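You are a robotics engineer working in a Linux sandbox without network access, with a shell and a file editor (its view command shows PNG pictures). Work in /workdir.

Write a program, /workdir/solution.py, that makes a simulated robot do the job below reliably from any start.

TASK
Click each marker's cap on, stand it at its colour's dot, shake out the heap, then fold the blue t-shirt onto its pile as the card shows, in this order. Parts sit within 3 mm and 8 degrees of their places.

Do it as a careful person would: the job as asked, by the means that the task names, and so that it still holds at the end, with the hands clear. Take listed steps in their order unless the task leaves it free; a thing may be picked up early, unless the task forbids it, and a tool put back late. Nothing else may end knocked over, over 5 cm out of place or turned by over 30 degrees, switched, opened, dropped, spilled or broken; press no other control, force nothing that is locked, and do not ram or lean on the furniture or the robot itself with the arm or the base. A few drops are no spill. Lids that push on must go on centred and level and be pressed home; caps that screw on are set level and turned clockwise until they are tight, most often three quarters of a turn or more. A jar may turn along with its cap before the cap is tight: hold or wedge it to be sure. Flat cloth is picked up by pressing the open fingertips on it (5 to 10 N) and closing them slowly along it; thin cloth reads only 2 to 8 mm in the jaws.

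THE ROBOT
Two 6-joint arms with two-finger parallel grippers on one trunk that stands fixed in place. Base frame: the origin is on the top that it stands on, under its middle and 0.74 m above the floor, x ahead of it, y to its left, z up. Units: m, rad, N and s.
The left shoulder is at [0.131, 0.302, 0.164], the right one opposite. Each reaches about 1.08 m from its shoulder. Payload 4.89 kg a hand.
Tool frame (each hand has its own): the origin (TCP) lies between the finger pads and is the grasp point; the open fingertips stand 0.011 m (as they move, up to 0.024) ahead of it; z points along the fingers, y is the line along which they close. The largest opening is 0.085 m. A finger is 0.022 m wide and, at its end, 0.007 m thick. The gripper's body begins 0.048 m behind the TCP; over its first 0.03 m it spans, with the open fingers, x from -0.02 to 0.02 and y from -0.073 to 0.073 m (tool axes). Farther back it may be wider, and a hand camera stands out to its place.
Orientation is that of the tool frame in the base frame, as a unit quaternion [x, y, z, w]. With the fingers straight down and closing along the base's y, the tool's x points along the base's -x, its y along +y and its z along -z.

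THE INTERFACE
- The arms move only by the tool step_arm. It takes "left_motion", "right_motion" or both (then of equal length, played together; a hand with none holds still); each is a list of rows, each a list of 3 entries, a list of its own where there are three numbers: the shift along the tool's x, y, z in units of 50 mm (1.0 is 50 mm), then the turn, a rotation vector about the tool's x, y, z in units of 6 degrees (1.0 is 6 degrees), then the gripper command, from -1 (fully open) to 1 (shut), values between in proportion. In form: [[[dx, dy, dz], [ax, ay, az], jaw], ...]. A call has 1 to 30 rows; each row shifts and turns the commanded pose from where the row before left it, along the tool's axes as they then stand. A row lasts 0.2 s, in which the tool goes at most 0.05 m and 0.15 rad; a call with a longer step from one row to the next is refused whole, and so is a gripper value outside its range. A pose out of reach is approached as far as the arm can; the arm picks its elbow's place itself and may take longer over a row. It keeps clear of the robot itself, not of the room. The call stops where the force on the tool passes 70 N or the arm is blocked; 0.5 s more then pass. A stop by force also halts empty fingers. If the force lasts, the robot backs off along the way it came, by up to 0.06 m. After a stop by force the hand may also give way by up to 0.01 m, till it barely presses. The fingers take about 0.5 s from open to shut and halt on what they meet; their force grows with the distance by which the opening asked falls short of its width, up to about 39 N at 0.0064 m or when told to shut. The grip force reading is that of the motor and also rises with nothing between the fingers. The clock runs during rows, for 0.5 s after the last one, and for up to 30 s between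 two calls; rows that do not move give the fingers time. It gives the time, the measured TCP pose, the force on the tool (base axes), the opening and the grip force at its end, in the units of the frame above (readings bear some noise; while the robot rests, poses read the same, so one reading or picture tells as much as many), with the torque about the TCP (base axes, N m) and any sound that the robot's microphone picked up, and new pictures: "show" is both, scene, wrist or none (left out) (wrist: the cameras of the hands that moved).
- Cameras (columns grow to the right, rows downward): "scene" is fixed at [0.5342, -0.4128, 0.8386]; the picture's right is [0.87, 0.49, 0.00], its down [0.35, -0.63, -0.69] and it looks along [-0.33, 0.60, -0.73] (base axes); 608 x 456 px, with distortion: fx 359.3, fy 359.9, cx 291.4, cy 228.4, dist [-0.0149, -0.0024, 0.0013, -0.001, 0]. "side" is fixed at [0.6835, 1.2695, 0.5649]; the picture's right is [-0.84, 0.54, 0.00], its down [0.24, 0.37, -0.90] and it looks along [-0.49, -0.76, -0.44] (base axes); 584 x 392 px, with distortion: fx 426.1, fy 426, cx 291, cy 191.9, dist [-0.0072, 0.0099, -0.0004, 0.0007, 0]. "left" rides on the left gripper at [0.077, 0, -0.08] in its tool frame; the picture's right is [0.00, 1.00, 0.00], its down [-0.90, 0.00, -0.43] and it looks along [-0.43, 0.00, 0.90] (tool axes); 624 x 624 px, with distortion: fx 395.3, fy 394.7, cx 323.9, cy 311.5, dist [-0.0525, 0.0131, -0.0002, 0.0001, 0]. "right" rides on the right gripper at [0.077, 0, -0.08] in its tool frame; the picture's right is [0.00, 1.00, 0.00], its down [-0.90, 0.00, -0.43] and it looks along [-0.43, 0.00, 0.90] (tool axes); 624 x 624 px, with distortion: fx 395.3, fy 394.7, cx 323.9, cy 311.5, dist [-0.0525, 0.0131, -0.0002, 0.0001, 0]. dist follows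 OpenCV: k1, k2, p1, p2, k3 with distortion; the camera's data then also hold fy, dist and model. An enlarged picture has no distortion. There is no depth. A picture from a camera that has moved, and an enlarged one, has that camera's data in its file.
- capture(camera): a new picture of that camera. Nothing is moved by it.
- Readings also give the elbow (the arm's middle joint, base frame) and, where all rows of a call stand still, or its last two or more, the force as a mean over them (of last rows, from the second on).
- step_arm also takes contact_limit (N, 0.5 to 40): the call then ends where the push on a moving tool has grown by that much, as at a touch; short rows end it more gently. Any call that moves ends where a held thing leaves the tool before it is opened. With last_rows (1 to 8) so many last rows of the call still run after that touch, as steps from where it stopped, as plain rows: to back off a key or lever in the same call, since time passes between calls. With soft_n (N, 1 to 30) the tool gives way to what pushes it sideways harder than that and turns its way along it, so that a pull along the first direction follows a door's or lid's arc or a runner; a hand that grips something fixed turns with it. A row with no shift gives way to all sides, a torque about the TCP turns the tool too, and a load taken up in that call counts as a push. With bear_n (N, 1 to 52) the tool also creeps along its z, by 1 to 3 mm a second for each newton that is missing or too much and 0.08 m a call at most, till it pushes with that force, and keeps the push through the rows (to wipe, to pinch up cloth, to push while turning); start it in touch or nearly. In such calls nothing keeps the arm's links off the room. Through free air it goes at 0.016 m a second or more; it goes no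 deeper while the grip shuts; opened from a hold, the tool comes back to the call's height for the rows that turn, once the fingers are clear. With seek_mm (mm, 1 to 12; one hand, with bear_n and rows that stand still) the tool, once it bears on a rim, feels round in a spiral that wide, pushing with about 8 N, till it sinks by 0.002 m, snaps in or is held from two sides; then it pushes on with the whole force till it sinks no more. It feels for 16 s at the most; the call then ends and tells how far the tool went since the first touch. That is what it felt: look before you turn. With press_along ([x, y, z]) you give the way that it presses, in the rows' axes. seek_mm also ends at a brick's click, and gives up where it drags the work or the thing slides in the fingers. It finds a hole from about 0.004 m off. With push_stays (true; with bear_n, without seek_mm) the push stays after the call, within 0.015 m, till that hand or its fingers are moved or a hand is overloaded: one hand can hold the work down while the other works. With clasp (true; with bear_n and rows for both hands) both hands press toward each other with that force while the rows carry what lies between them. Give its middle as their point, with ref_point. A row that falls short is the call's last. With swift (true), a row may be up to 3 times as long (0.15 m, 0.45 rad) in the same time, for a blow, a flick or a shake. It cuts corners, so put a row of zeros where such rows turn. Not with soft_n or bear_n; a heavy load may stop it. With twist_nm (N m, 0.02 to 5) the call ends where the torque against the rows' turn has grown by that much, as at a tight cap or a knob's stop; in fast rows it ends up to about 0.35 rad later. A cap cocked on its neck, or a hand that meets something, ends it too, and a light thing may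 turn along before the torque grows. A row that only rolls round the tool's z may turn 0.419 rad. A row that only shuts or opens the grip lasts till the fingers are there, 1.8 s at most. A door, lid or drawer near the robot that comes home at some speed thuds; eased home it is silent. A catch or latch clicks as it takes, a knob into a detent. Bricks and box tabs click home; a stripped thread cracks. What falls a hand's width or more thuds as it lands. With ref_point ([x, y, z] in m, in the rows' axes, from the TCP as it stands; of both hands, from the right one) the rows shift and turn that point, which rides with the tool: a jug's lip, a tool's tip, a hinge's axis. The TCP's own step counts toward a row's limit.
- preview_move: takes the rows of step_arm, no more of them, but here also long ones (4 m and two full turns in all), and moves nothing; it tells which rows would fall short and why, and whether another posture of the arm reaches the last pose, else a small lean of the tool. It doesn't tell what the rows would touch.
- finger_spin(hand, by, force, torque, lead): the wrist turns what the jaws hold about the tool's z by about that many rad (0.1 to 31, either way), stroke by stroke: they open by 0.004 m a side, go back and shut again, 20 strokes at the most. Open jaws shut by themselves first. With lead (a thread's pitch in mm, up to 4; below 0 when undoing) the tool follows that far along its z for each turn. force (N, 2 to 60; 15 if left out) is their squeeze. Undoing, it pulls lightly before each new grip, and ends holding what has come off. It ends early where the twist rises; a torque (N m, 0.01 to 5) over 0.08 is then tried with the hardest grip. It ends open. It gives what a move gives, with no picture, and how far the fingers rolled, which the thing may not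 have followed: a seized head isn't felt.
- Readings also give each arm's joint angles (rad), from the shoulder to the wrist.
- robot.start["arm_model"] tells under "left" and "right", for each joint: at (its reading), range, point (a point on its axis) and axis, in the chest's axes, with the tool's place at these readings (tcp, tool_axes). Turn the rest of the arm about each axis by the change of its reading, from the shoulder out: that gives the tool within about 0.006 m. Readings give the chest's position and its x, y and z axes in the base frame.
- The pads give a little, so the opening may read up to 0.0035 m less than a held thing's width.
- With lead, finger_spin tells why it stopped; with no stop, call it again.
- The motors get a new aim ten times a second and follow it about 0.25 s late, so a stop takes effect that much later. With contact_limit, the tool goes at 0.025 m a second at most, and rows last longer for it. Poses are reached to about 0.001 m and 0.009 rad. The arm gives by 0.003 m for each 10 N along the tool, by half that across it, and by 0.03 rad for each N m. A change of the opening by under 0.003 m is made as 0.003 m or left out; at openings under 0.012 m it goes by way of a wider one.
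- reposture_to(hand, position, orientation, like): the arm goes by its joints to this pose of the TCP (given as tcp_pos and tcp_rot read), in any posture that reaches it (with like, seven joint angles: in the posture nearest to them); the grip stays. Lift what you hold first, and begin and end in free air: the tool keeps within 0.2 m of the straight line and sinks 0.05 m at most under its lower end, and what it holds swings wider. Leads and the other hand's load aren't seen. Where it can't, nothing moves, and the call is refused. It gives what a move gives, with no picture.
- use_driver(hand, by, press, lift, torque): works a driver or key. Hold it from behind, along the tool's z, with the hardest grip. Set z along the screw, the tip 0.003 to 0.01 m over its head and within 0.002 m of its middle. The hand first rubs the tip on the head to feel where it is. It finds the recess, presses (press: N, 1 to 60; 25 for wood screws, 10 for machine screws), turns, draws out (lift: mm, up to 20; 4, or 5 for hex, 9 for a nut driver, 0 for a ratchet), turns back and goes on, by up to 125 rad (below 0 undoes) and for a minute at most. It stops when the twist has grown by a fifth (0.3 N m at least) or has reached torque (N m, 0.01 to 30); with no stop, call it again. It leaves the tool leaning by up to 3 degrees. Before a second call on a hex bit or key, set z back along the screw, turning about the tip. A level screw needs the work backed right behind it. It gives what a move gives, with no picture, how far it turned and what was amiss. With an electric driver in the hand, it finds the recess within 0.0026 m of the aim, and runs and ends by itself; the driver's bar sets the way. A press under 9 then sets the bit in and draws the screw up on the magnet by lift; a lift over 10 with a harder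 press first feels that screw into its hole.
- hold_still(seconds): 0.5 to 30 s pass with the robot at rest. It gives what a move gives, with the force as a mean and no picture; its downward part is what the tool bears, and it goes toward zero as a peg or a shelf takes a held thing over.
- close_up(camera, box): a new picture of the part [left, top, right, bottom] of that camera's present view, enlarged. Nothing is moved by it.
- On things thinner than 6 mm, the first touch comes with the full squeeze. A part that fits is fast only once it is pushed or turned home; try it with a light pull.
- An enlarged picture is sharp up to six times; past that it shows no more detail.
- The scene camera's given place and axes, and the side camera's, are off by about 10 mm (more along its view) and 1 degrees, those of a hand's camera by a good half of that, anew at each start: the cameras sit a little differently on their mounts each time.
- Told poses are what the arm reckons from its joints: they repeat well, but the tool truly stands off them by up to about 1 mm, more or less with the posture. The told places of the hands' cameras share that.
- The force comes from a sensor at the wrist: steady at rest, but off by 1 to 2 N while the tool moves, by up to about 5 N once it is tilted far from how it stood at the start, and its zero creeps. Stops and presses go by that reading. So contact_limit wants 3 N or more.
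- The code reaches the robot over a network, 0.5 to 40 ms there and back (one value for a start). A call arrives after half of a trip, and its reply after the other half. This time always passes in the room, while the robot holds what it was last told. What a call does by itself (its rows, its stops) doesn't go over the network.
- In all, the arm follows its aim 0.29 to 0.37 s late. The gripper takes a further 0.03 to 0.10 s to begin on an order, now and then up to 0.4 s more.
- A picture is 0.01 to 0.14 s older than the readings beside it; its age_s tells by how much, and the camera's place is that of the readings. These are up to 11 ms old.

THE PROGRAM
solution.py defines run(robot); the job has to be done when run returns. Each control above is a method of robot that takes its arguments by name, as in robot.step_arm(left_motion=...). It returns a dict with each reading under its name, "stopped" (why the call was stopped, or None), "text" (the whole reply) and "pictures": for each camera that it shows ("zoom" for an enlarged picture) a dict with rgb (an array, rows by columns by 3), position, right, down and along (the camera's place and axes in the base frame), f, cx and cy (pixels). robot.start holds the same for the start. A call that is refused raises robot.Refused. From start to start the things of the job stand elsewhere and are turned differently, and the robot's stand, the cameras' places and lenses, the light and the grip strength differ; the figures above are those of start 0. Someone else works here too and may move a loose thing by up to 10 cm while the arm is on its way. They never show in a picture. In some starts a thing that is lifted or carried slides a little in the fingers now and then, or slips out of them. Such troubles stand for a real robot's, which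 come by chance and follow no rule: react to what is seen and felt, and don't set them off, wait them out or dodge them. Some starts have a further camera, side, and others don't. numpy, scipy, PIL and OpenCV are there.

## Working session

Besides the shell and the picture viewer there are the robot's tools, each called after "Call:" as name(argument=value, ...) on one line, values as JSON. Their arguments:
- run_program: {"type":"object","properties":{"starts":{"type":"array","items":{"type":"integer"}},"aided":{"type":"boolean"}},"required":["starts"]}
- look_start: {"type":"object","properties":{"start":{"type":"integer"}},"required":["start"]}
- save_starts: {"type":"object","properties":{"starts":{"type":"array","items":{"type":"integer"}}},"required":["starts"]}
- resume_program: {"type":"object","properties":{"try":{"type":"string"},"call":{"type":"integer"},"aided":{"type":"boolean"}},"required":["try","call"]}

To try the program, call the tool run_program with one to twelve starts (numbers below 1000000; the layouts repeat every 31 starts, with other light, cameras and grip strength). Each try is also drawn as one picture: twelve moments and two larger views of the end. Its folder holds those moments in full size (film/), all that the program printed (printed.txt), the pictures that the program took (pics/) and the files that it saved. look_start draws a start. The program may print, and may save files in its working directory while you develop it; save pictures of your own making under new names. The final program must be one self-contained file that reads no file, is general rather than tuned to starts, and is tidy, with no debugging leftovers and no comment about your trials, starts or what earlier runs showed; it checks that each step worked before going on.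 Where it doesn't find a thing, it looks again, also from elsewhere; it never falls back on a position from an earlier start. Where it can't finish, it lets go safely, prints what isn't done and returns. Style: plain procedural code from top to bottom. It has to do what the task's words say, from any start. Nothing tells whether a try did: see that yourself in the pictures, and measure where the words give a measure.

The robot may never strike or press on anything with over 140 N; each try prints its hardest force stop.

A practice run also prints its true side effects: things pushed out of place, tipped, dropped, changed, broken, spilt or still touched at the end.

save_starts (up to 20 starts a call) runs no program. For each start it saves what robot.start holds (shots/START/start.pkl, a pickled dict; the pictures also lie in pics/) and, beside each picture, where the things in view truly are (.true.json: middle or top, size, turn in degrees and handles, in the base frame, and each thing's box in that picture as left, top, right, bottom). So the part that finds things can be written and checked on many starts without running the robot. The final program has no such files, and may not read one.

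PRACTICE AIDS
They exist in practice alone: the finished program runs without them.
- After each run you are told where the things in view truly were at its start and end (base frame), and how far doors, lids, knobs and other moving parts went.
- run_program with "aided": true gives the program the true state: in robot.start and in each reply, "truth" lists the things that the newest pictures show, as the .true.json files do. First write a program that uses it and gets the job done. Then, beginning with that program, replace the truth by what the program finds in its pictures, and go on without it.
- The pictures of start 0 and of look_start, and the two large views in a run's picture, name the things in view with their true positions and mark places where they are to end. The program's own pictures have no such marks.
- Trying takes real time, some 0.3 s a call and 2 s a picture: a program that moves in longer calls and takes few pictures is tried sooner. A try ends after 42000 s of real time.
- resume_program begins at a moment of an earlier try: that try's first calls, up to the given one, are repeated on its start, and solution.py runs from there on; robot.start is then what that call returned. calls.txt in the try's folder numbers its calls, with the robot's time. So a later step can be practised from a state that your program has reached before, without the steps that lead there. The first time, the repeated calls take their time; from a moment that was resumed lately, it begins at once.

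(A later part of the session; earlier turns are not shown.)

```bash
cd /workdir; cat src/kin.py; cat src/cam.py
```

```text
def arm(hand, p, R):
    """The arm's posture for this tool pose: its last joint's angle, its margin to the joint limits, and spheres that cover it."""
    mirror = vec(1, 1 if hand == "right" else -1, 1)
    x, z = R[:, 0] * mirror, R[:, 2] * mirror
    wrist = p * mirror - 0.242 * z
    to = wrist - ARM_BASE
    swing = math.atan2(to[1], to[0]) - math.asin(min(1.0, 0.134 / math.hypot(to[0], to[1])))
    out, side = flat(swing), flat(swing + math.pi / 2)
    link = unit(np.cross(z, side))
    knuckle = wrist - 0.1 * link
    far, high = (knuckle - ARM_BASE) @ out, knuckle[2] - ARM_BASE[2]
    bend = math.acos(np.clip((far ** 2 + high ** 2 - 0.425 ** 2 - 0.392 ** 2) / (2 * 0.425 * 0.392), -1, 1))
    lift = math.atan2(far, high) - math.atan2(0.392 * math.sin(bend), 0.425 + 0.392 * math.cos(bend))
    pitch = lift + bend + math.atan2(link[2], link @ out)
    roll = math.atan2(x @ np.cross(link, z), -x @ link)
    margin = min(bend - 0.3, 2.8 - bend, lift + 1.6, pitch + 1.1, 4.7 - pitch, math.acos(abs(z @ side)) - 0.3, 3.0 - abs(roll))
    elbow = ARM_BASE + 0.425 * (math.sin(lift) * out + math.cos(lift) * Z)
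    rods = [(ARM_BASE + 0.06 * side, ARM_BASE + 0.16 * side, 0.066, 3), (ARM_BASE + 0.138 * side, elbow + 0.138 * side, 0.055, 8),
            (elbow, elbow + 0.15 * side, 0.064, 4), (elbow, knuckle - 0.127 * side, 0.046, 9), (knuckle - 0.147 * side, knuckle, 0.046, 4),
            (knuckle - 0.02 * link, wrist, 0.046, 4), (wrist - 0.02 * z, wrist + 0.152 * z, 0.044, 6),
            (p * mirror + 0.05 * x - 0.10 * z, p * mirror + 0.08 * x - 0.09 * z, 0.028, 2)]
    middles = np.vstack([a + (b - a) * np.linspace(0, 1, n)[:, None] for a, b, _, n in rods]) * mirror
    return roll * mirror[1], margin, middles, np.repeat([r for _, _, r, _ in rods], [n for _, _, _, n in rods])


def gaps(hand, p, R, other=None):
    """How far the arm, with the tool at this pose, keeps from its limits, the walls, the table, the mast and the robot's other parts."""
    _, margin, c, r = arm(hand, p, R)
    _, _, d, s = arm(OTHER[hand], *(other or pose(OTHER[hand]))[:2])
    low, high = S["table"]
    bases = np.hypot(np.hypot(c[20:, 0] - ARM_BASE[0], np.abs(c[20:, 1]) + ARM_BASE[1]), np.maximum(c[20:, 2] - 0.17, 0))
    return {"limits": margin / 2, "back wall": (c[:, 0] - r).min() - low[0], "side wall": (c[:, 1] - r).min() - low[1],
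            "table": (c[:, 2] - r + 0.04 * (c[:, 1] > high[1] + r)).min(),
            "mast": (np.hypot(c[:, 0] + 0.01, c[:, 1]) - r - np.where(c[:, 2] - r < 0.12, 0.07, 0.03)).min(),
            "itself": (np.linalg.norm(c[24:, None] - c[None, :11], axis=2) - r[24:, None] - r[None, :11]).min(),
            "bases": (bases - r[20:] - 0.07).min(),
            "other arm": (np.linalg.norm(c[:, None] - d[None], axis=2) - r[:, None] - s[None]).min()}


def room(hand, p, R, other=None):
    return min(gaps(hand, p, R, other).values())


def sweep(hand, a, b, n):
    """n poses from a to b on a straight line; the tool rolls the way round that its last joint allows."""
    (p, R), (q, Q) = a[:2], b[:2]
    first, last = arm(hand, p, R)[0], arm(hand, q, Q)[0]
    lean = np.cross(R[:, 2], Q[:, 2])
    angle = math.atan2(np.linalg.norm(lean), R[:, 2] @ Q[:, 2])
    poses = []
    for t in np.arange(1, n + 1) / n:
        place, axes = p + (q - p) * t, spin(lean, angle * t) @ R
        poses.append((place, axes @ spin(Z, first + (last - first) * t - arm(hand, place, axes)[0]), *b[2:]))
    return poses


def route(hand, stops):
    """Rows through the stops, short enough for the tool's speed."""
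    path, now = [], pose(hand)
    for stop in stops:
        n = rows_between(now, stop, 0.048, 0.14)
        while True:
            leg = sweep(hand, now, stop, n)
            if all(rows_between(a, b, 0.049, 0.148) == 1 for a, b in zip([now] + leg, leg)) or n > 90:
                break
            n += max(1, n // 4)
        path, now = path + leg, stop
    return path


def travel(hand, p, R, *width, high=0.0):
    """Through free air to a pose: straight if there is room, else by the roomiest way round."""
    start, goal = pose(hand), (np.array(p, float), R, *width)
    first = [(at(start[0], high), start[1])] if start[0][2] < high - 0.002 else []
    last = [(at(p, high), R, *width), goal] if p[2] < high - 0.002 else [goal]
    sign = 1 if hand == "left" else -1
    z = max(high, start[0][2], p[2])
    detours = [[]] + [[(vec(x, y * sign, z + up), tool(180, 0))] for x, y, up in
                      [(0.42, 0.2, 0), (0.45, 0.42, 0), (0.42, 0.0, 0), (0.38, 0.7, 0), (0.45, 0.25, 0.12)]]
    enough = min(0.015, room(hand, *start) - 0.003, room(hand, p, R) - 0.003)
    best = (-np.inf, None)
    for detour in detours:
        path = route(hand, first + detour + last)
        best = max(best, (min(room(hand, q, Q) for q, Q, *_ in path[::2]), path), key=lambda b: b[0])
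        if best[0] >= enough:
            break
    if best[0] < enough - 0.015:
        raise Stuck(f"the {hand} arm finds no free way")
    return play({hand: best[1]})


def view(picture, hand):
    """A hand camera's picture with its lens, its told place, and the tool's axes when it was taken."""
    u, _, vt = np.linalg.svd(np.column_stack([picture["right"], picture["down"], picture["along"]]))
    lens = np.array([[picture["f"], 0, picture["cx"]], [0, picture.get("fy", picture["f"]), picture["cy"]], [0, 0, 1.0]])
    v = {"hand": hand, "rgb": picture["rgb"], "lens": lens, "dist": np.array(picture.get("dist", np.zeros(5)), float),
         "told": (np.array(picture["position"], float), u @ vt)}
    return mounted(v, S["mount"][hand])


def mounted(v, mount):
    place, axes = v["told"]
    return dict(v, place=place + axes @ mount[:3], axes=axes @ cv2.Rodrigues(mount[3:])[0])


def snap(hand):
    return view(S["robot"].capture(camera=hand)["pictures"][hand], hand)


def project(v, points):
    local = (np.reshape(points, (-1, 3)) - v["place"]) @ v["axes"]
    xy = local[:, :2] / np.maximum(local[:, 2:], 1e-3)
    r2 = np.minimum((xy ** 2).sum(1, keepdims=True), 2.0)
    k1, k2, p1, p2, _ = v["dist"]
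    x, y = xy[:, :1], xy[:, 1:]
    xy = xy * (1 + k1 * r2 + k2 * r2 ** 2) + np.hstack([2 * p1 * x * y + p2 * (r2 + 2 * x * x), p1 * (r2 + 2 * y * y) + 2 * p2 * x * y]) * (r2 < 2)
    return xy * v["lens"][[0, 1], [0, 1]] + v["lens"][:2, 2]


def rays(v, pixels):
    n = cv2.undistortPoints(np.array(pixels, float).reshape(-1, 1, 2), v["lens"], v["dist"]).reshape(-1, 2)
    return np.column_stack([n, np.ones(len(n))]) @ v["axes"].T


def on_level(v, pixels, z):
    d = rays(v, pixels)
    return v["place"] + d * (z - v["place"][2]) / d[:, 2:]


def from_above(v, corner, size, z, cell):
    """The picture laid onto the level z: rows run along x from the corner, columns along y."""
    xs, ys = (corner[k] + cell * np.arange(round(size[k] / cell)) for k in (0, 1))
    uv = project(v, np.stack(np.meshgrid(xs, ys, [z], indexing="ij"), -1)).reshape(len(xs), len(ys), 2).astype(np.float32)
    return cv2.remap(v["rgb"], uv[..., 0], uv[..., 1], cv2.INTER_LINEAR), uv


def sample(v, points):
    uv = project(v, points).astype(np.float32)
    return cv2.remap(v["rgb"], uv[None, :, 0], uv[None, :, 1], cv2.INTER_LINEAR)[0].astype(float)


def aim(target, R, distance, across=0.0, up=0.0):
    """The tool pose from which its camera sees the target clear of the fingers."""
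    return np.array(target, float) - R @ (CAMERA + distance * unit([up - 0.17, across, 1])), R


def chroma(rgb):
    logs = np.log(np.asarray(rgb, np.float32) + 6)
    return logs[..., 0] - logs[..., 1], logs[..., 2] - logs[..., 1]


def tinted(rgb, colour):
    a, b = chroma(rgb)
    tests = {"red": (a + 0.6 * b > 0.45) & (b < 0.15), "yellow": (a + b < np.interp(rgb[..., 1], [180, 235], [-0.48, -0.28])) & (a > -0.1),
             "green": (a + 0.5 * b < -0.55) & (a < -0.2) & (b < -0.15), "purple": (b > 0.28) & (a > 0.12),
             "blue": (b > 0.08) & (b - a > 0.3) & (a < 0), "white": (np.abs(a - 0.03) < 0.13) & (np.abs(b + 0.04) < 0.2)}
    return tests[colour] & (np.max(rgb, axis=-1) > (70 if colour == "white" else 22))


def blobs(v, colour):
    """The pixels of each patch of that colour."""
    mask = ndimage.binary_opening(tinted(cv2.GaussianBlur(v["rgb"], (0, 0), 0.7), colour))
    labels, _ = ndimage.label(ndimage.binary_fill_holes(ndimage.binary_closing(mask)))
    found = [np.argwhere(labels[box] == k + 1)[:, ::-1] + [box[1].start, box[0].start] for k, box in enumerate(ndimage.find_objects(labels))]
    return [b for b in found if len(b) > 25]


def ring(centre, axis, radius, n=16):
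    u = unit(np.cross(axis, Z if abs(axis[2]) < 0.9 else X))
    t = np.arange(n)[:, None] * 2 * math.pi / n
    return centre + radius * (np.cos(t) * u + np.sin(t) * np.cross(axis, u))


def find_dots(v):
    """The pixel of each colour's dot: a small round patch on a white strip."""
    dots = {}
    for colour in COLOURS:
        for blob in blobs(v, colour):
            points = on_level(v, blob, BLOCK_TOP)
            middle, spread = points.mean(0), np.sqrt(np.linalg.eigvalsh(np.cov(points[:, :2].T)))
            whole = blob.min() > 1 and blob.max() < len(v["rgb"]) - 2
            if whole and 0.002 < spread[0] and spread[1] < min(0.0045, 1.25 * spread[0]):
                if tinted(sample(v, ring(middle, Z, 0.0095)), "white").mean() > 0.5:
                    dots[colour] = project(v, middle)[0]
    return dots


def fit_mounts(views):
    """Where the hand cameras truly sit and where the dots are, from several views of the dots."""
    seen = [(v, find_dots(v)) for v in views]
    first = [np.median([on_level(v, d[c], BLOCK_TOP)[0] for v, d in seen if c in d], axis=0) for c in COLOURS]

    def misses(x):
        mounts, dots = dict(zip(HANDS, x[:12].reshape(2, 6))), dict(zip(COLOURS, x[12:].reshape(4, 3)))
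        out = [(project(mounted(v, mounts[v["hand"]]), dots[c])[0] - d[c]) / 0.7 for v, d in seen for c in d]
        return np.concatenate(out + [x[:12] / np.tile([0.005, 0.005, 0.012] + [0.01] * 3, 2), (x[14::3] - BLOCK_TOP) / 0.001])

    fit = least_squares(misses, np.r_[np.zeros(12), np.ravel(first)], x_scale=0.01, loss="soft_l1", f_scale=2.0)
    S["mount"] = dict(zip(HANDS, fit.x[:12].reshape(2, 6)))
    S["dots"] = dict(zip(COLOURS, fit.x[12:].reshape(4, 3)))
    return float(np.sqrt(np.mean(fit.fun ** 2)))
```

```bash
cd /workdir; cat src/rods.py; cat src/markers.py; cat src/y2.py; cat src/dbg.py
```

```text
LENGTHS = {"cap": 0.042, "marker": 0.100, "capped": 0.142}
RADIUS = 0.0091
COMPASS = np.array([flat(k * math.pi / 12)[:2] for k in range(24)]).T


def ends(rod):
    return rod["centre"] - rod["axis"] * rod["length"] / 2, rod["centre"] + rod["axis"] * rod["length"] / 2


def outline_miss(v, blob, a, b):
    """By how many pixels the patch reaches past the outline of a rod from a to b, in each direction."""
    axis = unit(b - a)
    miss = (blob @ COMPASS).max(0) - (project(v, np.vstack([ring(a, axis, RADIUS), ring(b, axis, RADIUS)])) @ COMPASS).max(0)
    return miss - 0.8 * np.clip(miss.mean(), -2.0, 0.5)


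def fit_rod(sights, middle, axis, length):
    """The lying or standing rod whose outline best matches the patches in these views, and the miss that is left, in metres."""
    def rod(x):
        return {"centre": x[:3], "axis": spin(Z, x[3]) @ axis, "length": x[4] if axis[2] == 0 else length}

    def misses(x):
        return np.concatenate([outline_miss(v, blob, *ends(rod(x))) * np.linalg.norm(middle - v["place"]) / v["lens"][0, 0] for v, blob in sights])

    fit = least_squares(misses, np.r_[middle, 0, length], x_scale=[0.01, 0.01, 0.01, 0.3, 0.01], max_nfev=25)
    return dict(rod(fit.x), miss=np.sqrt(np.mean(fit.fun ** 2)))


def hulls(v, colour):
    whole = [b for b in blobs(v, colour) if b.min() > 1 and b.max() < len(v["rgb"]) - 2]
    return [cv2.convexHull(b.astype(np.int32))[:, 0].astype(float) for b in whole]


def guess(v, hull, z):
    points = on_level(v, hull, z)
    (x, y), sides, angle = cv2.minAreaRect((points[:, :2] * 1000).astype(np.float32))
    return vec(x, y, z * 1000) / 1000, flat((angle + 90 * (sides[1] > sides[0])) * DEG), max(sides) / 1000, min(sides) / 1000


def find_rods(views):
    """Caps, markers and capped markers that lie about, by colour and kind; a marker's axis points to its tip."""
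    rods = {}
    for colour in COLOURS:
        seen = [[(v, h, *guess(v, h, 0.018)) for h in hulls(v, colour)] for v in views]
        seen = [[s for s in group if 0.016 < s[4] < 0.18 and 0.012 < s[5] < 0.04] for group in seen]
        for one, two in itertools.combinations(seen, 2):
            for first, second in itertools.product(one, two):
                middle, axis, length = first[2:5]
                if unit(middle - first[0]["place"]) @ unit(middle - second[0]["place"]) > 0.98:
                    continue
                if np.linalg.norm(middle - second[2]) > 0.025 or abs(length - second[4]) > 0.04:
                    continue
                tries = [(middle, axis, length - 0.004)] + [(at(middle, 0.03), -Z, LENGTHS["cap"])] * (length < 0.06)
                rod = min((fit_rod([first[:2], second[:2]], *t) for t in tries), key=lambda r: r["miss"] + 0.1 * max(0, 0.036 - r["length"]))
                kind = min(LENGTHS, key=lambda k: abs(LENGTHS[k] - rod["length"]))
                rod["miss"] += 0.1 * abs(LENGTHS[kind] - rod["length"])
                if rod["miss"] < rods.get((colour, kind), {"miss": 0.002})["miss"] and 0.002 < rod["centre"][2] < 0.04:
                    rods[colour, kind] = settle(dict(rod, colour=colour, kind=kind, length=LENGTHS[kind]), [first[0], second[0]])
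    return rods


def settle(rod, views):
    """The rod set exactly on what bears it, and turned so that its axis points to the tip or the cap."""
    floor = 0.009 if on_board(rod["centre"], 0.002) else 0.0
    rest = floor + (rod["length"] / 2 if rod["axis"][2] else 0.008 if rod["kind"] == "marker" else 0.009)
    rod["level"] = abs(rod["centre"][2] - rest) < 0.005
    if rod["level"]:
        rod["centre"] = at(rod["centre"], rest)
    if rod["kind"] == "marker":
        beyond = np.linspace(0.054, 0.066, 7)[:, None] * rod["axis"]
        tint = [sum(np.hypot(*chroma(sample(v, rod["centre"] + side * beyond))).mean() for v in views) for side in (1, -1)]
        rod["axis"] = rod["axis"] * (1 if tint[0] < tint[1] else -1)
    if rod["kind"] == "capped" and rod["axis"] @ S["laid"].get(rod["colour"], Y) < 0:
        rod["axis"] = -rod["axis"]
    return rod


def on_board(p, margin):
    return np.all(np.abs(p[:2] - S["shift"][:2] - [0.285, -0.002]) < np.array([0.2, 0.215]) + margin)


def refit(v, rod):
    """The rod's place in one more view, or None if it isn't there."""
    def placed(x):
        return dict(rod, centre=rod["centre"] + at(x, 0), axis=spin(Z, x[2]) @ rod["axis"])

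    scale = np.linalg.norm(rod["centre"] - v["place"]) / v["lens"][0, 0]
    for hull in hulls(v, rod["colour"]):
        offset = guess(v, hull, rod["centre"][2])[0] - rod["centre"]
        if np.linalg.norm(offset) < 0.02:
            fit = least_squares(lambda x: outline_miss(v, hull, *ends(placed(x))) * scale, at(offset, 0), x_scale=[0.01, 0.01, 0.3], max_nfev=25)
            if np.sqrt(np.mean(fit.fun ** 2)) < 0.0015:
                return placed(fit.x)
    return None


PARK = {"left": (vec(0.34, 0.72, 0.32), tool(180, 0)), "right": (vec(0.50, -0.30, 0.30), tool(180, 0))}
FIXED = np.array([[[0.085, -0.217, 0], [0.485, 0.213, 0.009]], [[0.083, -0.217, 0], [0.487, -0.206, 0.021]], [[0.083, 0.202, 0], [0.487, 0.213, 0.021]],
                  [[0.093, 0.023, 0], [0.161, 0.193, BLOCK_TOP]], [[0.22, -0.032, 0], [0.475, 0.19, 0.052]]])


def hand_balls(p, R, width):
    """Spheres that cover the fingers, the gripper's body and its camera."""
    tip, half = tip_ahead(width), width / 2
    finger = [(x * (0.011 - r), half + r, tip - back, r) for back, r in [(0.0036, 0.0036), (0.011, 0.004), (0.02, 0.006), (0.032, 0.008)] for x in (-1, 0, 1)]
    finger += [(0, half + 0.016, tip - 0.05, 0.014), (0, 0.04 + 0.3 * half, -0.055, 0.02), (0, 0.02, -0.07, 0.022)]
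    balls = np.array(finger + [(x, -y, z, r) for x, y, z, r in finger] + [(0, 0, -0.11, 0.044), (0, 0, -0.16, 0.044), (0.08, 0, -0.09, 0.028), (0.05, 0, -0.10, 0.025)])
    return p + balls[:, :3] @ R.T, balls[:, 3]


def clutter(centres, radii, but=()):
    """How far these spheres keep from the table and from what is on it."""
    boxes = FIXED + S["shift"]
    outside = np.maximum(boxes[None, :, 0] - centres[:, None], centres[:, None] - boxes[None, :, 1])
    far = [centres[:, 2], (np.linalg.norm(np.maximum(outside, 0), axis=2) + np.minimum(outside.max(2), 0)).min(1),
           np.hypot(centres[:, 0], centres[:, 1]) - np.where(centres[:, 2] < 0.14, 0.056, 0.03),
           np.hypot(centres[:, 0] - ARM_BASE[0], np.abs(centres[:, 1]) + ARM_BASE[1]) - 0.08]
    for key, rod in S["rods"].items():
        if key not in but:
            reach = rod["length"] / 2 - 0.005
            along = np.clip((centres - rod["centre"]) @ rod["axis"], -reach, reach + 0.03 * (rod["kind"] == "marker"))
            far.append(np.linalg.norm(centres - rod["centre"] - along[:, None] * rod["axis"], axis=1) - 0.01)
    return float((np.min(far, axis=0) - radii).min())


def hover_over(p, R):
    return p - 0.045 * R[:, 2] + 0.03 * Z, R


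def look_from(hand, target, choices, distance=0.3):
    """A picture of the target from the first of these (heading, tilt) choices that the arm has room for."""
    for heading, tilt in choices:
        p, R = aim(target, tool(heading, tilt), distance)
        if room(hand, p, R) > 0.012:
            travel(hand, p, R, OPEN, high=0.12)
            return [snap(hand)]
    return []


def park(hand):
    travel(hand, *PARK[hand], high=0.12)


def set_up_cameras():
    """Finds the marker block and measures, from its dots, how both hand cameras sit."""
    park("left")
    for place in [(0.42, -0.03, 0.40), (0.36, 0.10, 0.34), (0.40, -0.12, 0.34)]:
        travel("right", vec(*place), tool(180, 24))
        views = [snap("right")]
        dots = find_dots(views[0])
        if len(dots) == len(COLOURS):
            break
    else:
        raise Stuck("the marker block's dots aren't found")
    middle = on_level(views[0], list(dots.values()), BLOCK_TOP).mean(0)
    for hand, turn, start in (("right", 1, 180), ("left", -1, 155)):
        S["table"] = np.array([[-0.33, -0.63], [0.52, 0.80]]) + middle[:2] - [0.1475, 0.108]
        for heading, tilt, distance, across in [(0, 12, 0.30, 0), (0, 45, 0.22, 0), (-55, 30, 0.21, 0.15), (5, 28, 0.24, -0.3)]:
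            p, R = aim(middle, tool(start + turn * heading, tilt), distance, across, 0.1)
            if room(hand, p, R) > 0.005:
                travel(hand, p, R)
                views.append(snap(hand))
        park(hand)
    if fit_mounts(views) > 1.5:
        raise Stuck("the views of the dots don't agree")
    S["shift"] = at(np.mean(list(S["dots"].values()), axis=0) - [0.1475, 0.108, 0], 0)
    S["table"] = np.array([[-0.33, -0.63], [0.52, 0.80]]) + S["shift"][:2]


def survey(colours):
    """Looks over the board, from more and more sides, till each of these colours' marker and cap are found."""
    ways = [((0.33, -0.10), 180, 22, 0.36), ((0.15, -0.12), 180, 10, 0.33), ((0.30, -0.12), 215, 38, 0.30), ((0.15, -0.12), 140, 35, 0.30),
            ((0.05, -0.04), 140, 12, 0.30), ((0.05, -0.04), 200, 30, 0.34), ((0.05, -0.17), 190, 30, 0.30), ((0.05, -0.02), 100, 25, 0.30),
            ((0.35, -0.28), 200, 15, 0.35), ((0.35, -0.28), 150, 40, 0.35), ((0.35, 0.15), 140, 15, 0.35), ((0.35, 0.15), 190, 40, 0.35)]
    views = []
    park("left")
    for k, (target, heading, tilt, distance) in enumerate(ways):
        views += look_from("right", at(target, 0.02) + S["shift"], [(heading + d, tilt + e) for e in (0, 15) for d in (0, -20, 20, -40)], distance)
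        if k >= 3 and k % 2:
            S["rods"] = {key: rod for key, rod in S["rods"].items() if rod["kind"] == "standing"} | find_rods(views)
            print("survey", k, *[f"\n   {key} {r['centre']} {r['axis']} {r['miss']:.4f} {r['level']}" for key, r in S["rods"].items()])
            if all((c, "capped") in S["rods"] or {(c, "cap"), (c, "marker")} <= set(S["rods"]) for c in colours):
                return


def grasps(rod, hand, spots, leans, lengthwise=False):
    """Ways to take the rod at these spots along it, with the fingers along each lean: (clearance, place, axes, opening)."""
    found = []
    for z, spot, side in itertools.product(leans, spots, (1, -1)):
        if abs(z @ rod["axis"]) > (0.3 if lengthwise else 0.85):
            continue
        across = unit(np.cross(z, rod["axis"]))
        R = frame(z - (z @ rod["axis"]) * rod["axis"], side * rod["axis"]) if lengthwise else frame(z, side * across)
        point = rod["centre"] + spot * (across if lengthwise else rod["axis"])
        size = rod["length"] if lengthwise else 0.0185
        free = min(room(hand, *pose_) for pose_ in [(point - 0.017 * R[:, 2], R), hover_over(point - 0.017 * R[:, 2], R)])
        slant = abs(R[:, 2] @ rod["axis"])
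        for depth, gap in itertools.product((0.016, 0.012, 0.009, 0.0078, 0.0068) if free > 0.004 else (), (0.008, 0.003)):
            p = point - (tip_ahead(size) - 0.0036 - (depth - 0.0036 - 0.0074 * slant) / math.sqrt(1 - slant ** 2)) * R[:, 2]
            near = min(clutter(*hand_balls(p, R, w), but=[(rod["colour"], rod["kind"])]) for w in (size, size + 2 * gap))
            if near > 0.001:
                found.append((min(free, 0.03) / 3 + min(depth, 0.009) + gap + 0.008 * -R[2, 2] - 0.3 * abs(spot - spots[0]), p, R, size + 2 * gap))
                break
    return sorted(found, key=lambda g: -g[0])


def lean(heading, tilt):
    return tool(heading, tilt)[:, 2]


def pick(hand, rod, p, R, width):
    """Takes the rod; gives its middle and axis in the tool's axes, or None if it isn't in the fingers."""
    travel(hand, *hover_over(p, R), max(width, 0.04), high=0.10)
    seen = refit(snap(hand), rod)
    if seen is None:
        print("not there")
        return None
    turn = spin(Z, math.atan2(np.cross(rod["axis"], seen["axis"])[2], rod["axis"] @ seen["axis"]))
    p, R = seen["centre"] + turn @ (p - rod["centre"]), turn @ R
    print("pick", hand, rod["colour"], rod["kind"], "moved", seen["centre"] - rod["centre"], "z", R[:, 2], "x", R[:, 0], width)
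    go({hand: (p - 0.03 * R[:, 2], R, width), "rows": 3})
    reply = go({hand: (p, R), "step": 0.005}, contact_limit=5)
    if reply["stopped"] and np.linalg.norm(pose(hand)[0] - p) > 0.003:
        go({hand: hover_over(p, R)})
        return None
    grip(hand, 0.0)
    q, Q = pose(hand)
    go({hand: (q + 0.015 * Z, Q), "step": 0.008}, {hand: (at(q, max(0.085, q[2] + 0.02)), Q)})
    say("lifted")
    del S["rods"][rod["colour"], rod["kind"]]
    if not holds(hand):
        grip(hand, 0.04)
        return None
    centre = Q.T @ (seen["centre"] - q)
    return dict(rod, centre=centre * [1, 0, 1], axis=Q.T @ seen["axis"])


def grip(hand, width):
    go({hand: (*pose(hand), width)})


def holds(hand):
    return opening(hand) > 0.01


def holding(held, centre, axis, roll=0.0):
    """The tool pose that gives the held rod this middle and axis, with the fingers rolled by so much from their steepest."""
    mine = frame(held["axis"], Z if abs(held["axis"][2]) < 0.99 else X)
    R = spin(axis, roll * DEG) @ frame(axis, -Z if abs(axis[2]) < 0.99 else X) @ mine.T
    return centre - R @ held["centre"], R


def rod_balls(rod):
    a, b = ends(rod)
    return np.linspace(a, b + 0.03 * rod["axis"] * (rod["kind"] == "marker"), 8), np.full(8, 0.0095)


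def lay_down(hand, held, wish=None):
    """Puts the held rod down flat where there is room, as near as can be to the wished (middle, axis)."""
    best = (-np.inf,)
    spots = [(vec(x, y, 0) + S["shift"], flat(a * DEG)) for x in (0.15, 0.19, 0.23, 0.285, 0.34, 0.395, 0.45) for y in (-0.16, -0.115, -0.07) for a in range(0, 360, 45)]
    for k, (spot, axis) in enumerate([wish] * (wish is not None) + spots):
        rod = dict(held, centre=at(spot, 0.0192), axis=axis)
        p, R = holding(held, rod["centre"], axis)
        centres, radii = rod_balls(rod)
        space = clutter(centres + 0.004 * Z, radii), clutter(*hand_balls(p + 0.003 * Z, R, opening(hand) + 0.012))
        if min(space) > 0.0:
            wide = min(clutter(centres + 0.012 * Z, radii + 0.0), 0.012) + min([np.linalg.norm(r["centre"] - spot) for r in S["rods"].values()] + [0.07])
            free = min(room(hand, p, R), room(hand, at(hover_over(p, R)[0], 0.11), R))
            both = min(free, 0.03) + min(np.linalg.norm((spot - ARM_BASE)[:2]), 0.33) / 2
            score = wide + both + (wish is not None and k == 0)
            if free > 0.005 and score > best[0]:
                best = (score, p, R, rod)
    if len(best) == 1:
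        raise Stuck("there is no room to put a thing down")
    _, p, R, rod = best
    travel(hand, p + 0.02 * Z, R, high=0.085)
    go({hand: (p - 0.002 * Z, R), "step": 0.004}, contact_limit=3)
    say("laid")
    grip(hand, opening(hand) + 0.014)
    go({hand: (pose(hand)[0] - 0.03 * R[:, 2], R)}, {hand: (at(hover_over(p, R)[0], 0.11), R)})
    S["rods"][rod["colour"], rod["kind"]] = dict(rod, level=True)
    S["laid"][rod["colour"]] = rod["axis"]


def take_cap(colour):
    """The cap in a hand, held across: (hand, cap), or None where it first had to be moved or was missed."""
    rod = S["rods"][colour, "cap"]
    leans = [lean(h, t) for t in (0, 15, 30, 45) for h in range(0, 360, 30 if t else 360)]
    for hand, lengthwise in itertools.product(("right", "left"), (False, True)[:1 + (rod["axis"][2] == 0)]):
        ways = grasps(rod, hand, (0, 0.006, -0.006), leans, lengthwise)
        if ways:
            held = pick(hand, rod, *ways[0][1:])
            if held and (lengthwise or not rod["level"]):
                lay_down(hand, held)
                return None
            return held and (hand, held)
    raise Stuck(f"the {colour} cap can't be reached")


def meeting(cap_hand, cap, marker):
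    """Where the two hands bring cap and marker together: the joint's place, the marker's way, and each hand's roll."""
    joint, hand = vec(0.34, -0.11, 0.085) + S["shift"], OTHER[cap_hand]
    best = (-np.inf,)
    for heading, mine, theirs in itertools.product(range(0, 360, 30), (-40, -20, 0, 20, 40), (-40, -20, 0, 20, 40)):
        way = flat(heading * DEG)
        if way[1] * (1 if hand == "left" else -1) > 0.01:
            continue
        a, b = holding(marker, joint - 0.05 * way, way, mine), holding(cap, joint + 0.021 * way, -way, theirs)
        score = min(room(hand, *a, b), room(cap_hand, *b, a), 0.05) - 0.0001 * (abs(mine) + abs(theirs))
        if score > best[0]:
            (c, r), (d, s) = hand_balls(*a, 0.03), hand_balls(*b, 0.04)
            score = min(score, (np.linalg.norm(c[:, None] - d[None], axis=2) - r[:, None] - s[None]).min(), 3 * clutter(c, r), 3 * clutter(d, s),
                        room(cap_hand, b[0] + 0.06 * way, b[1], a))
            best = max(best, (score, way, a, b), key=lambda m: m[0])
    print("meeting", best[0], best[1], best[2][1][:, 2], best[3][1][:, 2])
    return best[1:]


def click_cap(colour):
    taken = take_cap(colour)
    if not taken:
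        return False
    cap_hand, cap = taken
    hand = OTHER[cap_hand]
    v = snap(cap_hand)
    cap["axis"] = cap["axis"] * mouth_side(v, cap_hand, cap)
    rod = S["rods"][colour, "marker"]
    step_aside(cap_hand)
    ways = grasps(rod, hand, (-0.015,), [-Z])
    marker = pick(hand, rod, *ways[0][1:])
    assert marker
    for turn in range(2):
        way, a, b = meeting(cap_hand, cap, marker)
        travel(hand, *a, high=0.085)
        travel(cap_hand, b[0] + 0.045 * way, b[1], high=0.085)
        r = go({cap_hand: (b[0] - 0.004 * way, b[1]), "step": 0.004}, contact_limit=4)
        say("touch"); print("short by", (pose(cap_hand)[0] - b[0]) @ way)
        if (pose(cap_hand)[0] - b[0]) @ way < 0.02:
            break
        go({cap_hand: (b[0] + 0.07 * way, b[1])})
        step_aside(cap_hand)
        cap["axis"] = -cap["axis"]
    for push in (6, 12, 20, 28):
        r = call("step_arm", **{cap_hand + "_motion": [[[0, 0, 0], [0, 0, 0], 1.0]] * 5}, bear_n=push, press_along=(b[1].T @ -way).tolist())
        say("push"); print("short by", (pose(cap_hand)[0] - b[0]) @ way, (pose(hand)[0] - a[0]) @ way)
        for k in range(8):
            go({cap_hand: (pose(cap_hand)[0] + 0.002 * way, b[1])})
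            f = force(cap_hand) @ way
            print("   pull", round(f, 1), round((pose(cap_hand)[0] - pose(hand)[0] - b[0] + a[0]) @ way, 4))
            if f < -3.5 or (pose(cap_hand)[0] - pose(hand)[0] - b[0] + a[0]) @ way > 0.005:
                break
        if f < -3.5:
            go({cap_hand: (pose(cap_hand)[0] - 0.002 * way, b[1])})
            break
    grip(cap_hand, 0.035)
    p, R = pose(cap_hand)
    go({cap_hand: (p - 0.05 * R[:, 2], R)})
    step_aside(cap_hand)
    capped = dict(marker, kind="capped", length=LENGTHS["capped"], centre=marker["centre"] + 0.021 * marker["axis"])
    lay_down(hand, capped, (rod["centre"] + 0.021 * rod["axis"], rod["axis"]))
    step_aside(hand)
    return True


def step_aside(hand):
    travel(hand, vec(0.47, -0.39, 0.10) + S["shift"] if hand == "right" else vec(0.48, 0.33, 0.10), tool(180, 0), high=0.085)


def mouth_side(v, hand, cap):
    """1 if the held cap's axis points to its mouth, else -1: the end that faces the camera is either a plain disc or a ring."""
    p, R = pose(hand)
    centre, axis = p + R @ cap["centre"], R @ cap["axis"]
    side = 1 if axis @ (v["place"] - centre) > 0 else -1
    plain = []
    for slide in np.linspace(-0.004, 0.004, 9):
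        end = centre + side * axis * (0.021 + slide)
        disc = sample(v, np.vstack([ring(end, axis, r) for r in (0.002, 0.004, 0.0055, 0.007)]))
        beyond = sample(v, ring(end + side * axis * 0.003, axis, 0.0091))
        plain.append((tinted(disc, cap["colour"]).mean(), tinted(beyond, cap["colour"]).mean(), np.log(disc.max(1) + 6).std()))
    print("mouth", side, *[f"{a:.2f}/{b:.2f}/{c:.3f}" for a, b, c in plain])
    return -side if min([c for a, b, c in plain if a > 0.95 and b < 0.7] + [1]) < 0.06 else side


def stand(colour):
    rod, hand = S["rods"][colour, "capped"], "right"
    hole = S["dots"][colour] - 0.0283 * X
    best = (-np.inf,)
    for tilt in (40, 30):
        for score, p, R, width in grasps(rod, hand, (0.02, 0.035), [unit(-Z - math.tan(tilt * DEG) * rod["axis"])]):
            held = dict(rod, centre=R.T @ (rod["centre"] - p), axis=R.T @ rod["axis"])
            for roll in range(0, 360, 15):
                q, Q = holding(held, at(hole, 0.015 + 0.071), Z, roll)
                free = min(room(hand, q, Q), room(hand, q + 0.06 * Z, Q), 3 * clutter(*hand_balls(q, Q, 0.026)), 0.04)
                best = max(best, (free + score / 10, p, R, width, roll), key=lambda b: b[0])
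    print("stand", colour, best[0], best[4])
    held = pick(hand, rod, *best[1:4])
    if not held:
        return False
    q, Q = holding(held, at(hole, BLOCK_TOP + 0.071), Z, best[4])
    p, R = pose(hand)
    travel(hand, at(p, 0.19), R)
    travel(hand, q + 0.04 * Z + 0.05 * unit(at(-Q[:, 2], 0)), Q)
    go({hand: (q + 0.025 * Z, Q)}, {hand: (q + 0.005 * Z, Q), "step": 0.01})
    snap(hand)
    go({hand: (q - 0.02 * Z, Q), "step": 0.003}, contact_limit=3)
    say("touch"); print("sunk", q - pose(hand)[0])
    if q[2] - pose(hand)[0][2] < 0.008:
        r = call("step_arm", **{hand + "_motion": [[[0, 0, 0], [0, 0, 0], 1.0]] * 3}, bear_n=6, seek_mm=4, press_along=(Q.T @ -Z).tolist())
        say("seek"); print("sunk", q - pose(hand)[0])
        snap(hand)
    p, Q = pose(hand)
    go({hand: (at(p, q[2] - 0.045), Q), "step": 0.004}, contact_limit=4)
    say("down"); print("sunk", q - pose(hand)[0])
    grip(hand, 0.026)
    p, Q = pose(hand)
    go({hand: (p + 0.04 * unit(at(-Q[:, 2], 0)), Q), "step": 0.015}, {hand: (at(p + 0.09 * unit(at(-Q[:, 2], 0)), 0.18), Q)})
    S["rods"][colour, "standing"] = dict(rod, kind="standing", centre=at(hole, 0.085), axis=Z)
    return True


def run(robot):
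    begin(robot)
    S["rods"] = {}
    set_up_cameras()
    survey(COLOURS)
    for colour in COLOURS[:3]:
        for attempt in range(3):
            if click_cap(colour):
                break
            survey([colour])
    survey(COLOURS)
    for colour in COLOURS[::-1]:
        if (colour, "capped") in S["rods"]:
            stand(colour)
    look_from("right", at(S["dots"]["yellow"], 0.06), [(170, 50)])

import time as _time, os as _os, re as _re, builtins as _b
_T0 = _time.time()
_m = _re.search(r"start(\d+)", _os.getcwd())
START = int(_m.group(1)) if _m else int(_os.environ.get("START", 0))
np.set_printoptions(precision=3, suppress=True, linewidth=200)
_LOG = open("log.txt", "w") if _m else None


def print(*a, **k):
    _b.print(*a, file=_LOG, flush=True)


def say(tag=""):
    r = S["last"]
    print(f"[{tag}] t={r['time']} wall={_time.time() - _T0:.0f}", *[f"| {h[0]} {np.round(r[h + '_tcp_pos'], 3).tolist()} F{r[h + '_contact_force']} w{r[h + '_gripper_width']:.4f}" for h in HANDS])


def shot(*cams):
    out = None
    for c in cams:
        r = S["robot"].capture(camera=c)
        for t in r.get("truth") or []:
            if t["name"] == "blue t-shirt":
                out = t
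    if out:
        print("   truth", out["own_corners"], out["neck"], out["lies_open"], out["top_z"])
    return out


_call = call


def call(name, **kw):
    r = _call(name, **kw)
    extra = [l for l in r["text"].splitlines() if not _re.match(r"(time|left_|right_|chest|stopped in row|left joints|right joints)", l)]
    if extra and _LOG:
        print("   ##", name, " | ".join(extra)[:400], [k for k in r if not _re.match(r"(time|left_|right_|chest|stopped|text|pictures|truth)", k)])
    return r
```

```bash
cd /workdir; cat src/x5.py; cat src/x4.py; cat fake.py; cat dry.py; cat tools.py; ls runs/006_start0 runs/007_start3 runs/007_start3/pics | head -80
```

```text
CELL = 0.002
_n = [0]


def blue_shape(v, corner, size, z):
    im, uv = from_above(v, corner, size, z, CELL)
    L = np.log(cv2.GaussianBlur(im, (0, 0), 0.8).astype(float) + 8)
    m = (L[..., 2] - L[..., 1] > 0.12) & (L[..., 2] - L[..., 0] > 0.3) & (im.max(2) > 20)
    m = ndimage.binary_opening(ndimage.binary_fill_holes(ndimage.binary_closing(m, iterations=2)), iterations=1)
    lab, n = ndimage.label(m)
    m = lab == 1 + np.argmax(np.bincount(lab.ravel())[1:])
    c = max(cv2.findContours(m.astype(np.uint8), cv2.RETR_EXTERNAL, cv2.CHAIN_APPROX_NONE)[0], key=len)[:, 0]
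    out = im[:, :, ::-1].copy()
    cv2.polylines(out, [c], True, (0, 255, 255), 1)
    _n[0] += 1
    S["dbg"] = (out, corner, f"o{_n[0]}.png")
    return c[:, ::-1] * CELL + corner, np.argwhere(m) * CELL + corner


def mark(points, truth=None):
    out, corner, name = S["dbg"]
    out = cv2.resize(out, None, fx=2, fy=2)
    px = lambda p: tuple(int(round(a)) for a in ((np.array(p[:2]) - corner) / CELL * 2)[::-1])
    for p in points:
        cv2.circle(out, px(p), 5, (0, 0, 255), 2)
    if truth:
        for k, p in enumerate(truth["own_corners"] + [truth["neck"]]):
            cv2.circle(out, px(p), 2, (255, 255, 255), -1)
            cv2.putText(out, ["H0", "H1", "S2", "S3", "N"][k], px(p), 0, 0.5, (255, 255, 255), 1)
    if _LOG:
        cv2.imwrite(name, out)


def look(hand):
    r = S["robot"].capture(camera=hand)
    t = [t for t in r.get("truth") or [] if t["name"] == "blue t-shirt"]
    if t:
        print("   truth", t[0]["own_corners"], t[0]["neck"], t[0]["lies_open"], t[0]["top_z"])
    return view(r["pictures"][hand]), t[0] if t else None


def tip_pose(point, R, width, height):
    """The tool's place at which the lowest edge of the fingertips stands this high over the point."""
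    return np.array(point, float) + Z * (height + 0.011 * abs(R[2, 0])) - R[:, 2] * tip_ahead(width)


def pinch(spots, level, width, via=()):
    """spots: hand -> (xy, axes)"""
    go(*via, {h: (tip_pose(at(p, level), R, width, 0.07), R, width) for h, (p, R) in spots.items()},
       {h: (tip_pose(at(p, level), R, width, 0.010), R, width) for h, (p, R) in spots.items()} | {"step": 0.025})
    say("over")
    steps = [width] * 3 + list(np.linspace(width, 0, V["close"] + 1)[1:])
    if V["bear"]:
        for h, (p, R) in spots.items():
            r = call("step_arm", **{h + "_motion": [[[0, 0, 0], [0, 0, 0], jaw_of(w)] for w in steps]}, bear_n=V["bear"], press_along=(R.T @ -Z).tolist())
            S["jaw"][h] = 1.0
            say("pinch " + h)
    else:
        play({h: [(tip_pose(at(p, level), R, w, -0.001), R, w) for w in steps[1:]] for h, (p, R) in spots.items()})
        say("pinch")


def release(hands, then):
    now = {h: pose(h) for h in hands}
    go({h: (p + Z * 0.006, R, 0.045) for h, (p, R) in now.items()} | {"rows": 2}, {h: (p + Z * 0.10, R) for h, (p, R) in now.items()}, *then)


def shake(hands, along, size, n):
    now = {h: pose(h) for h in hands}
    play({h: [(p + along * size, R), (p, R)] * n + [(p, R)] * 2 for h, (p, R) in now.items()}, swift=True)


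def run(robot):
    global V
    begin(robot)
    V = VARIANTS[START % len(VARIANTS)]
    print(V)
    T = {t["name"]: t for t in robot.start["truth"]}
    dx, dy = S["shift"] = np.array(T["class board"]["centre"][:2]) - [0.285, -0.002]
    edge = 0.52 + dx
    RL, RR = tool(90, 0), tool(90, 35)
    LOOK = (vec(0.52 + dx, 0.45 + dy / 2, 0.48), tool(180, 20), OPEN)
    REST = (vec(0.36, 0.0, 0.30), RR)
    go({"left": ([0.35, 0.75 + dy, 0.35], tool(170, 0)), "right": ([0.42, 0.0, 0.32], tool(135, 15))}, {"left": ([0.13, 0.95 + dy, 0.30], tool(180, 20)), "right": REST})
    v, t = look("left")
    c, body = blue_shape(v, np.array([-0.25, 0.8 + dy]), (0.5, 0.4), -0.035)
    mid = body.mean(0)
    p = c[np.argmax(np.linalg.norm(c - mid, axis=1))]
    out = unit(p - mid)
    p = p - out * 0.012
    mark([p], t)
    pinch({"left": (p, tool(180, 0))}, -0.04, 0.05)
    R = tool(180, 0)
    go({"left": (at(p, 0.35), R)}, {"left": ([0.25, 0.85 + dy, 0.58], tool(135, 0))}, {"left": ([0.36 + dx, 0.76 + dy, 0.62], tool(90, 15))}); say("hang")
    shake(["left"], -Z, 0.12, 3); say("shaken")
    shot("side")
    go({"left": ([0.36 + dx, 0.76 + dy, 0.50], tool(90, 10))}, {"left": ([0.36 + dx, 0.55 + dy, 0.20], RL)}, {"left": ([0.36 + dx, 0.27 + dy, 0.04], RL)}); say("laid")
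    release(["left"], [{"left": LOOK}]); say("looking")
    for cycle in range(2):
        v, t = look("left")
        c, body = blue_shape(v, np.array([0.05, 0.215 + dy]), (0.56, 0.64), 0.004)
        d = np.linalg.norm(c[:, None] - c[None], axis=2)
        a, b = sorted(c[list(np.unravel_index(d.argmax(), d.shape))], key=lambda p: p[1])
        a, b = (body[np.linalg.norm(body - e, axis=1) < 0.025].mean(0) for e in (a, b))
        mark([a, b], t)
        if not _LOG:
            a, b = np.array([0.36 - 0.16 * cycle, 0.27 + dy]), np.array([0.36 - 0.16 * cycle, 0.77 + dy])
        span = np.linalg.norm(a - b)
        print("span", span)
        pinch({"left": (b, RL), "right": (a, RR)}, 0.0, V["width"], via=[{"left": (at((b + LOOK[0][:2]) / 2 + [0.05, 0.05], 0.3), tool(120, 0))}])
        RH = tool(75, 50)
        y0 = 0.22 + dy / 2
        go({"left": (at(b, 0.15), RL), "right": (at(a, 0.15), RR)}, {"left": ([edge, y0 + span, 0.45], tool(80, 15)), "right": ([edge, y0, 0.45], RH)}); say("up")
        go(left=(pose("left")[0] + Y * 0.05, pose("left")[1]), right=(pose("right")[0] - Y * 0.05, RH), step=0.005, contact_limit=3); say("taut")
        span = np.linalg.norm(pose("left")[0] - pose("right")[0]) - 0.01
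        print("taut", span)
        y0 = 0.505 + dy - span / 2
        both = lambda x, z, L=RL, R=RR: {"left": ([x, y0 + span, z], L), "right": ([x, y0, z], R)}
        go(both(edge + 0.02, 0.45, tool(80, 15), RH))
        shake(HANDS, -Z, 0.10, 2); say("shaken")
        shot("side")
        if V["low"]:
            go(both(edge + 0.04, 0.10), both(0.30, 0.06), both(0.21, 0.03) | {"step": 0.03})
        else:
            go(both(edge + 0.02, 0.34), both(0.30, 0.10), both(0.21, 0.03) | {"step": 0.03})
        say("laid")
        release(HANDS, [{"left": ([0.35, 0.75 + dy, 0.3], tool(120, 0)), "right": REST}, {"left": LOOK}]); say("looking")
    v, t = look("left")
    blue_shape(v, np.array([0.05, 0.215 + dy]), (0.56, 0.64), 0.004)
    mark([], t)


VARIANTS = [dict(bear=7, close=3, width=0.05, low=1), dict(bear=0, close=3, width=0.05, low=0), dict(bear=7, close=1, width=0.04, low=0), dict(bear=0, close=1, width=0.04, low=1)]

def tool(heading, tilt, roll=0.0):
    return spin(Z, heading) @ spin(Y, -tilt) @ down(0) @ spin(Z, roll)


def run(robot):
    begin(robot)
    D = math.radians
    T = {t["name"]: t for t in robot.start["truth"]}
    go(left=([0.42, 0.45, 0.20], down(0)), right=([0.42, 0.0, 0.16], frame(Y * 0.9 - Z * 0.43, X * -1)))
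    r = robot.capture(camera="right")
    robot.close_up(camera="right", box=[200, 50, 460, 350])
    go(left=([0.42, 0.45, 0.20], down(D(90))))
    robot.close_up(camera="right", box=[200, 50, 460, 350])
    go(left=([0.42, 0.45, 0.04], down(D(90))))
    for w in (0.085, 0.06, 0.04, 0.02, 0.0):
        p, R = pose("left")
        play({"left": [(vec(0.42, 0.45, 0.035), R, w)]}); say("set")
        r = go(left=([0.42, 0.45, 0.0], R), step=0.004, contact_limit=5); say(f"touch {w}")
        r = call("step_arm", left_motion=[[[0, 0, 0], [0, 0, 0], S["jaw"]["left"]]] * 2, bear_n=7); say("bear")
        print(r["text"][:300] if w == 0 else "")
        go(left=([0.42, 0.45, 0.035], R))
    p, R = pose("left")
    play({"left": [(p, R, 0.05)]}); say("open .05")
    go(left=([0.42, 0.45, 0.022], R)); say("near")
    r = call("step_arm", left_motion=[[[0, 0, 0], [0, 0, 0], jaw_of(w)] for w in (0.05, 0.05, 0.035, 0.02, 0.0)], bear_n=7); say("bear and shut")
    print(r["text"])
    S["jaw"]["left"] = 1
    r = call("step_arm", left_motion=[[[0, 0, 0], [0, 0, 0], 1]] * 2); say("zero rows")
    r = call("step_arm", left_motion=[[[0, 0, 0.06], [0, 0, 0], 1]] * 1); say("3 mm deeper")
    r = call("step_arm", left_motion=[[[0, 0, 0], [0, 0, 0], 1]] * 2); say("zero rows")
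    r = call("step_arm", left_motion=[[[0, 0, -0.06], [0, 0, 0], 1]] * 1); say("3 mm back")
    go(left=([0.42, 0.45, 0.1], R))
    p, R = pose("left")
    play({"left": [(p, R, 0.085)]}); say("pure open")
    play({"left": [(p, R, 0.0)]}); say("pure shut")
    play({"left": [(p + Z * 0.003 * k, R, 0.085) for k in (1, 2, 3)]}); say("moving open 3 rows")
    play({"left": [(p + Z * 0.003 * k, R, 0.0) for k in (2, 1, 0)]}); say("moving shut 3 rows")
    play({"left": [(p + Z * 0.003 * k, R, w) for k, w in ((1, 0.02), (2, 0.04), (3, 0.06), (4, 0.085))]}); say("moving open stepwise 4 rows")
    play({"left": [(p + Z * 0.003 * k, R, w) for k, w in ((3, 0.06), (2, 0.04), (1, 0.02), (0, 0.0))]}); say("moving shut stepwise 4 rows")
    play({"left": [(p + Z * 0.1 / 3 * k, R, 0.085) for k in (1, 2, 3)]})
    go(left=([0.42, 0.5, 0.3], down(0)), right=([0.35, -0.1, 0.25], down(0)))
    for name, zoom in (("marker block", 110), ("red marker", 150), ("green marker cap", 60), ("red marker cap", 60)):
        c = np.array(T[name]["centre"])
        R = frame([-0.2, 0, -0.9], Y)
        along = R @ [-0.43, 0, 0.9]
        go(right=(c - along * 0.25 - R @ [0.077, 0, -0.08], R))
        robot.close_up(camera="right", box=[324 - zoom - 20, 311 - zoom - 20, 324 + zoom + 20, 311 + zoom + 20])
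import pickle, json, glob, numpy as np, math
from scipy.spatial.transform import Rotation as Rot
class Fake:
    """kinematic dry run"""
    class Refused(Exception): pass
    def __init__(s,n=0,G=None):
        s.start=pickle.load(open(f'shots/{n}/start.pkl','rb')); s.G=G
        T={}
        for f in glob.glob(f'shots/{n}/pics/*.true.json'):
            for t in json.load(open(f))['things']: T[t['name']+str(t['centre'])]=t
        s.start['truth']=list(T.values())
        s.r=dict(s.start); s.n=0; s.hook=None; s.thick=0.0188
    def step_arm(s,left_motion=None,right_motion=None,swift=False,**kw):
        r=dict(s.r); s.n+=1; G=s.G
        M={h:m for h,m in (('left',left_motion),('right',right_motion)) if m}
        n=len(list(M.values())[0]); assert n<=30 and all(len(m)==n for m in M.values())
        P={h:np.array(r[h+'_tcp_pos'],float) for h in ('left','right')}; R={h:Rot.from_quat(r[h+'_tcp_rot']).as_matrix() for h in P}
        worst={}
        for k in range(n):
            for h in M:
                d,a,j=M[h][k]; m=3 if swift else 1
                assert np.linalg.norm(d)<=1.0001*m,(d,)
                assert np.linalg.norm(a)*math.radians(6)<=0.1501*m or (abs(a[0])+abs(a[1])<1e-6 and abs(a[2])*math.radians(6)<0.419),(a,)
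                old=G['arm'](h,P[h],R[h])[0]
                P[h]=P[h]+R[h]@np.array(d)*0.05; R[h]=R[h]@Rot.from_rotvec(np.array(a)*math.radians(6)).as_matrix()
                if abs(G['arm'](h,P[h],R[h])[0]-old)>1: print('!! roll wrap',s.n,h,k)
                r[h+'_gripper_width']=max(s.thick,(1-j)/2*0.085)
            for h in M:
                o=G['OTHER'][h]
                for key,v in G['gaps'](h,P[h],R[h],(P[o],R[o])).items():
                    if v<worst.get((h,key),(0.008,))[0]: worst[(h,key)]=(round(float(v),3),k)
        for h in M:
            r[h+'_tcp_pos']=P[h].round(4).tolist(); r[h+'_tcp_rot']=Rot.from_matrix(R[h]).as_quat().tolist()
        if worst: print(f'!! call {s.n} ({n} rows) close',worst,{h:P[h].round(2).tolist() for h in M})
        r['time']=round(r['time']+0.2*n+0.5,1); r['stopped']=None; r['text']='click'; s.r=r
        return r
    def hold_still(s,seconds):
        s.r=dict(s.r); s.r['time']+=seconds; return s.r
    def capture(s,camera):
        return dict(pictures={camera:s.start["pictures"]["left"]},truth=s.start['truth'],stopped=None)
    def close_up(s,camera,box):
        return dict(pictures={'zoom':s.start['pictures'][camera]},stopped=None)
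import sys, os, numpy as np, traceback
from fake import Fake
np.set_printoptions(precision=3,suppress=True,linewidth=200)
for n in sys.argv[1:]:
    os.environ['START']=n
    G={}
    exec(open('solution.py').read(),G)
    f=Fake(int(n)%31,G)
    print('!! start',n)
    try: G['run'](f)
    except Exception as e: print('!!',repr(e),traceback.format_exc().splitlines()[-5:-1])
    print('!! time',f.r['time'])
import cv2, numpy as np, sys
def sheet(files, out, cols=3, w=600):
    ims=[]
    for f in files:
        im=cv2.imread(f) if isinstance(f,str) else f
        if im is None: im=np.zeros((100,100,3),np.uint8)
        s=w/im.shape[1]
        im=cv2.resize(im,None,fx=s,fy=s,interpolation=cv2.INTER_AREA if s<1 else cv2.INTER_CUBIC)
        if isinstance(f,str): cv2.putText(im,f[-34:],(3,14),0,0.45,(0,255,255),1)
        ims.append(im)
    h=max(i.shape[0] for i in ims)
    rows=(len(ims)+cols-1)//cols
    S=np.zeros((rows*h,cols*w,3),np.uint8)
    for k,im in enumerate(ims):
        r,c=divmod(k,cols); S[r*h:r*h+im.shape[0],c*w:c*w+im.shape[1]]=im[:,:w]
    cv2.imwrite(out,S)
if __name__=='__main__':
    sheet(sys.argv[4:],sys.argv[1],int(sys.argv[2]),int(sys.argv[3]))
runs/006_start0:
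calls.txt
film
film.png
pics
printed.txt
solution.py

runs/007_start3:
calls.txt
film
film.png
log.txt
pics
printed.txt
solution.py

runs/007_start3/pics:
000_left.json
000_left.png
000_right.json
000_right.png
000_scene.json
000_scene.png
000_side.json
000_side.png
002_right.json
002_right.png
003_zoom.json
003_zoom.png
006_zoom.json
006_zoom.png
054_zoom.json
054_zoom.png
056_zoom.json
056_zoom.png
058_zoom.json
058_zoom.png
060_zoom.json
060_zoom.png
```

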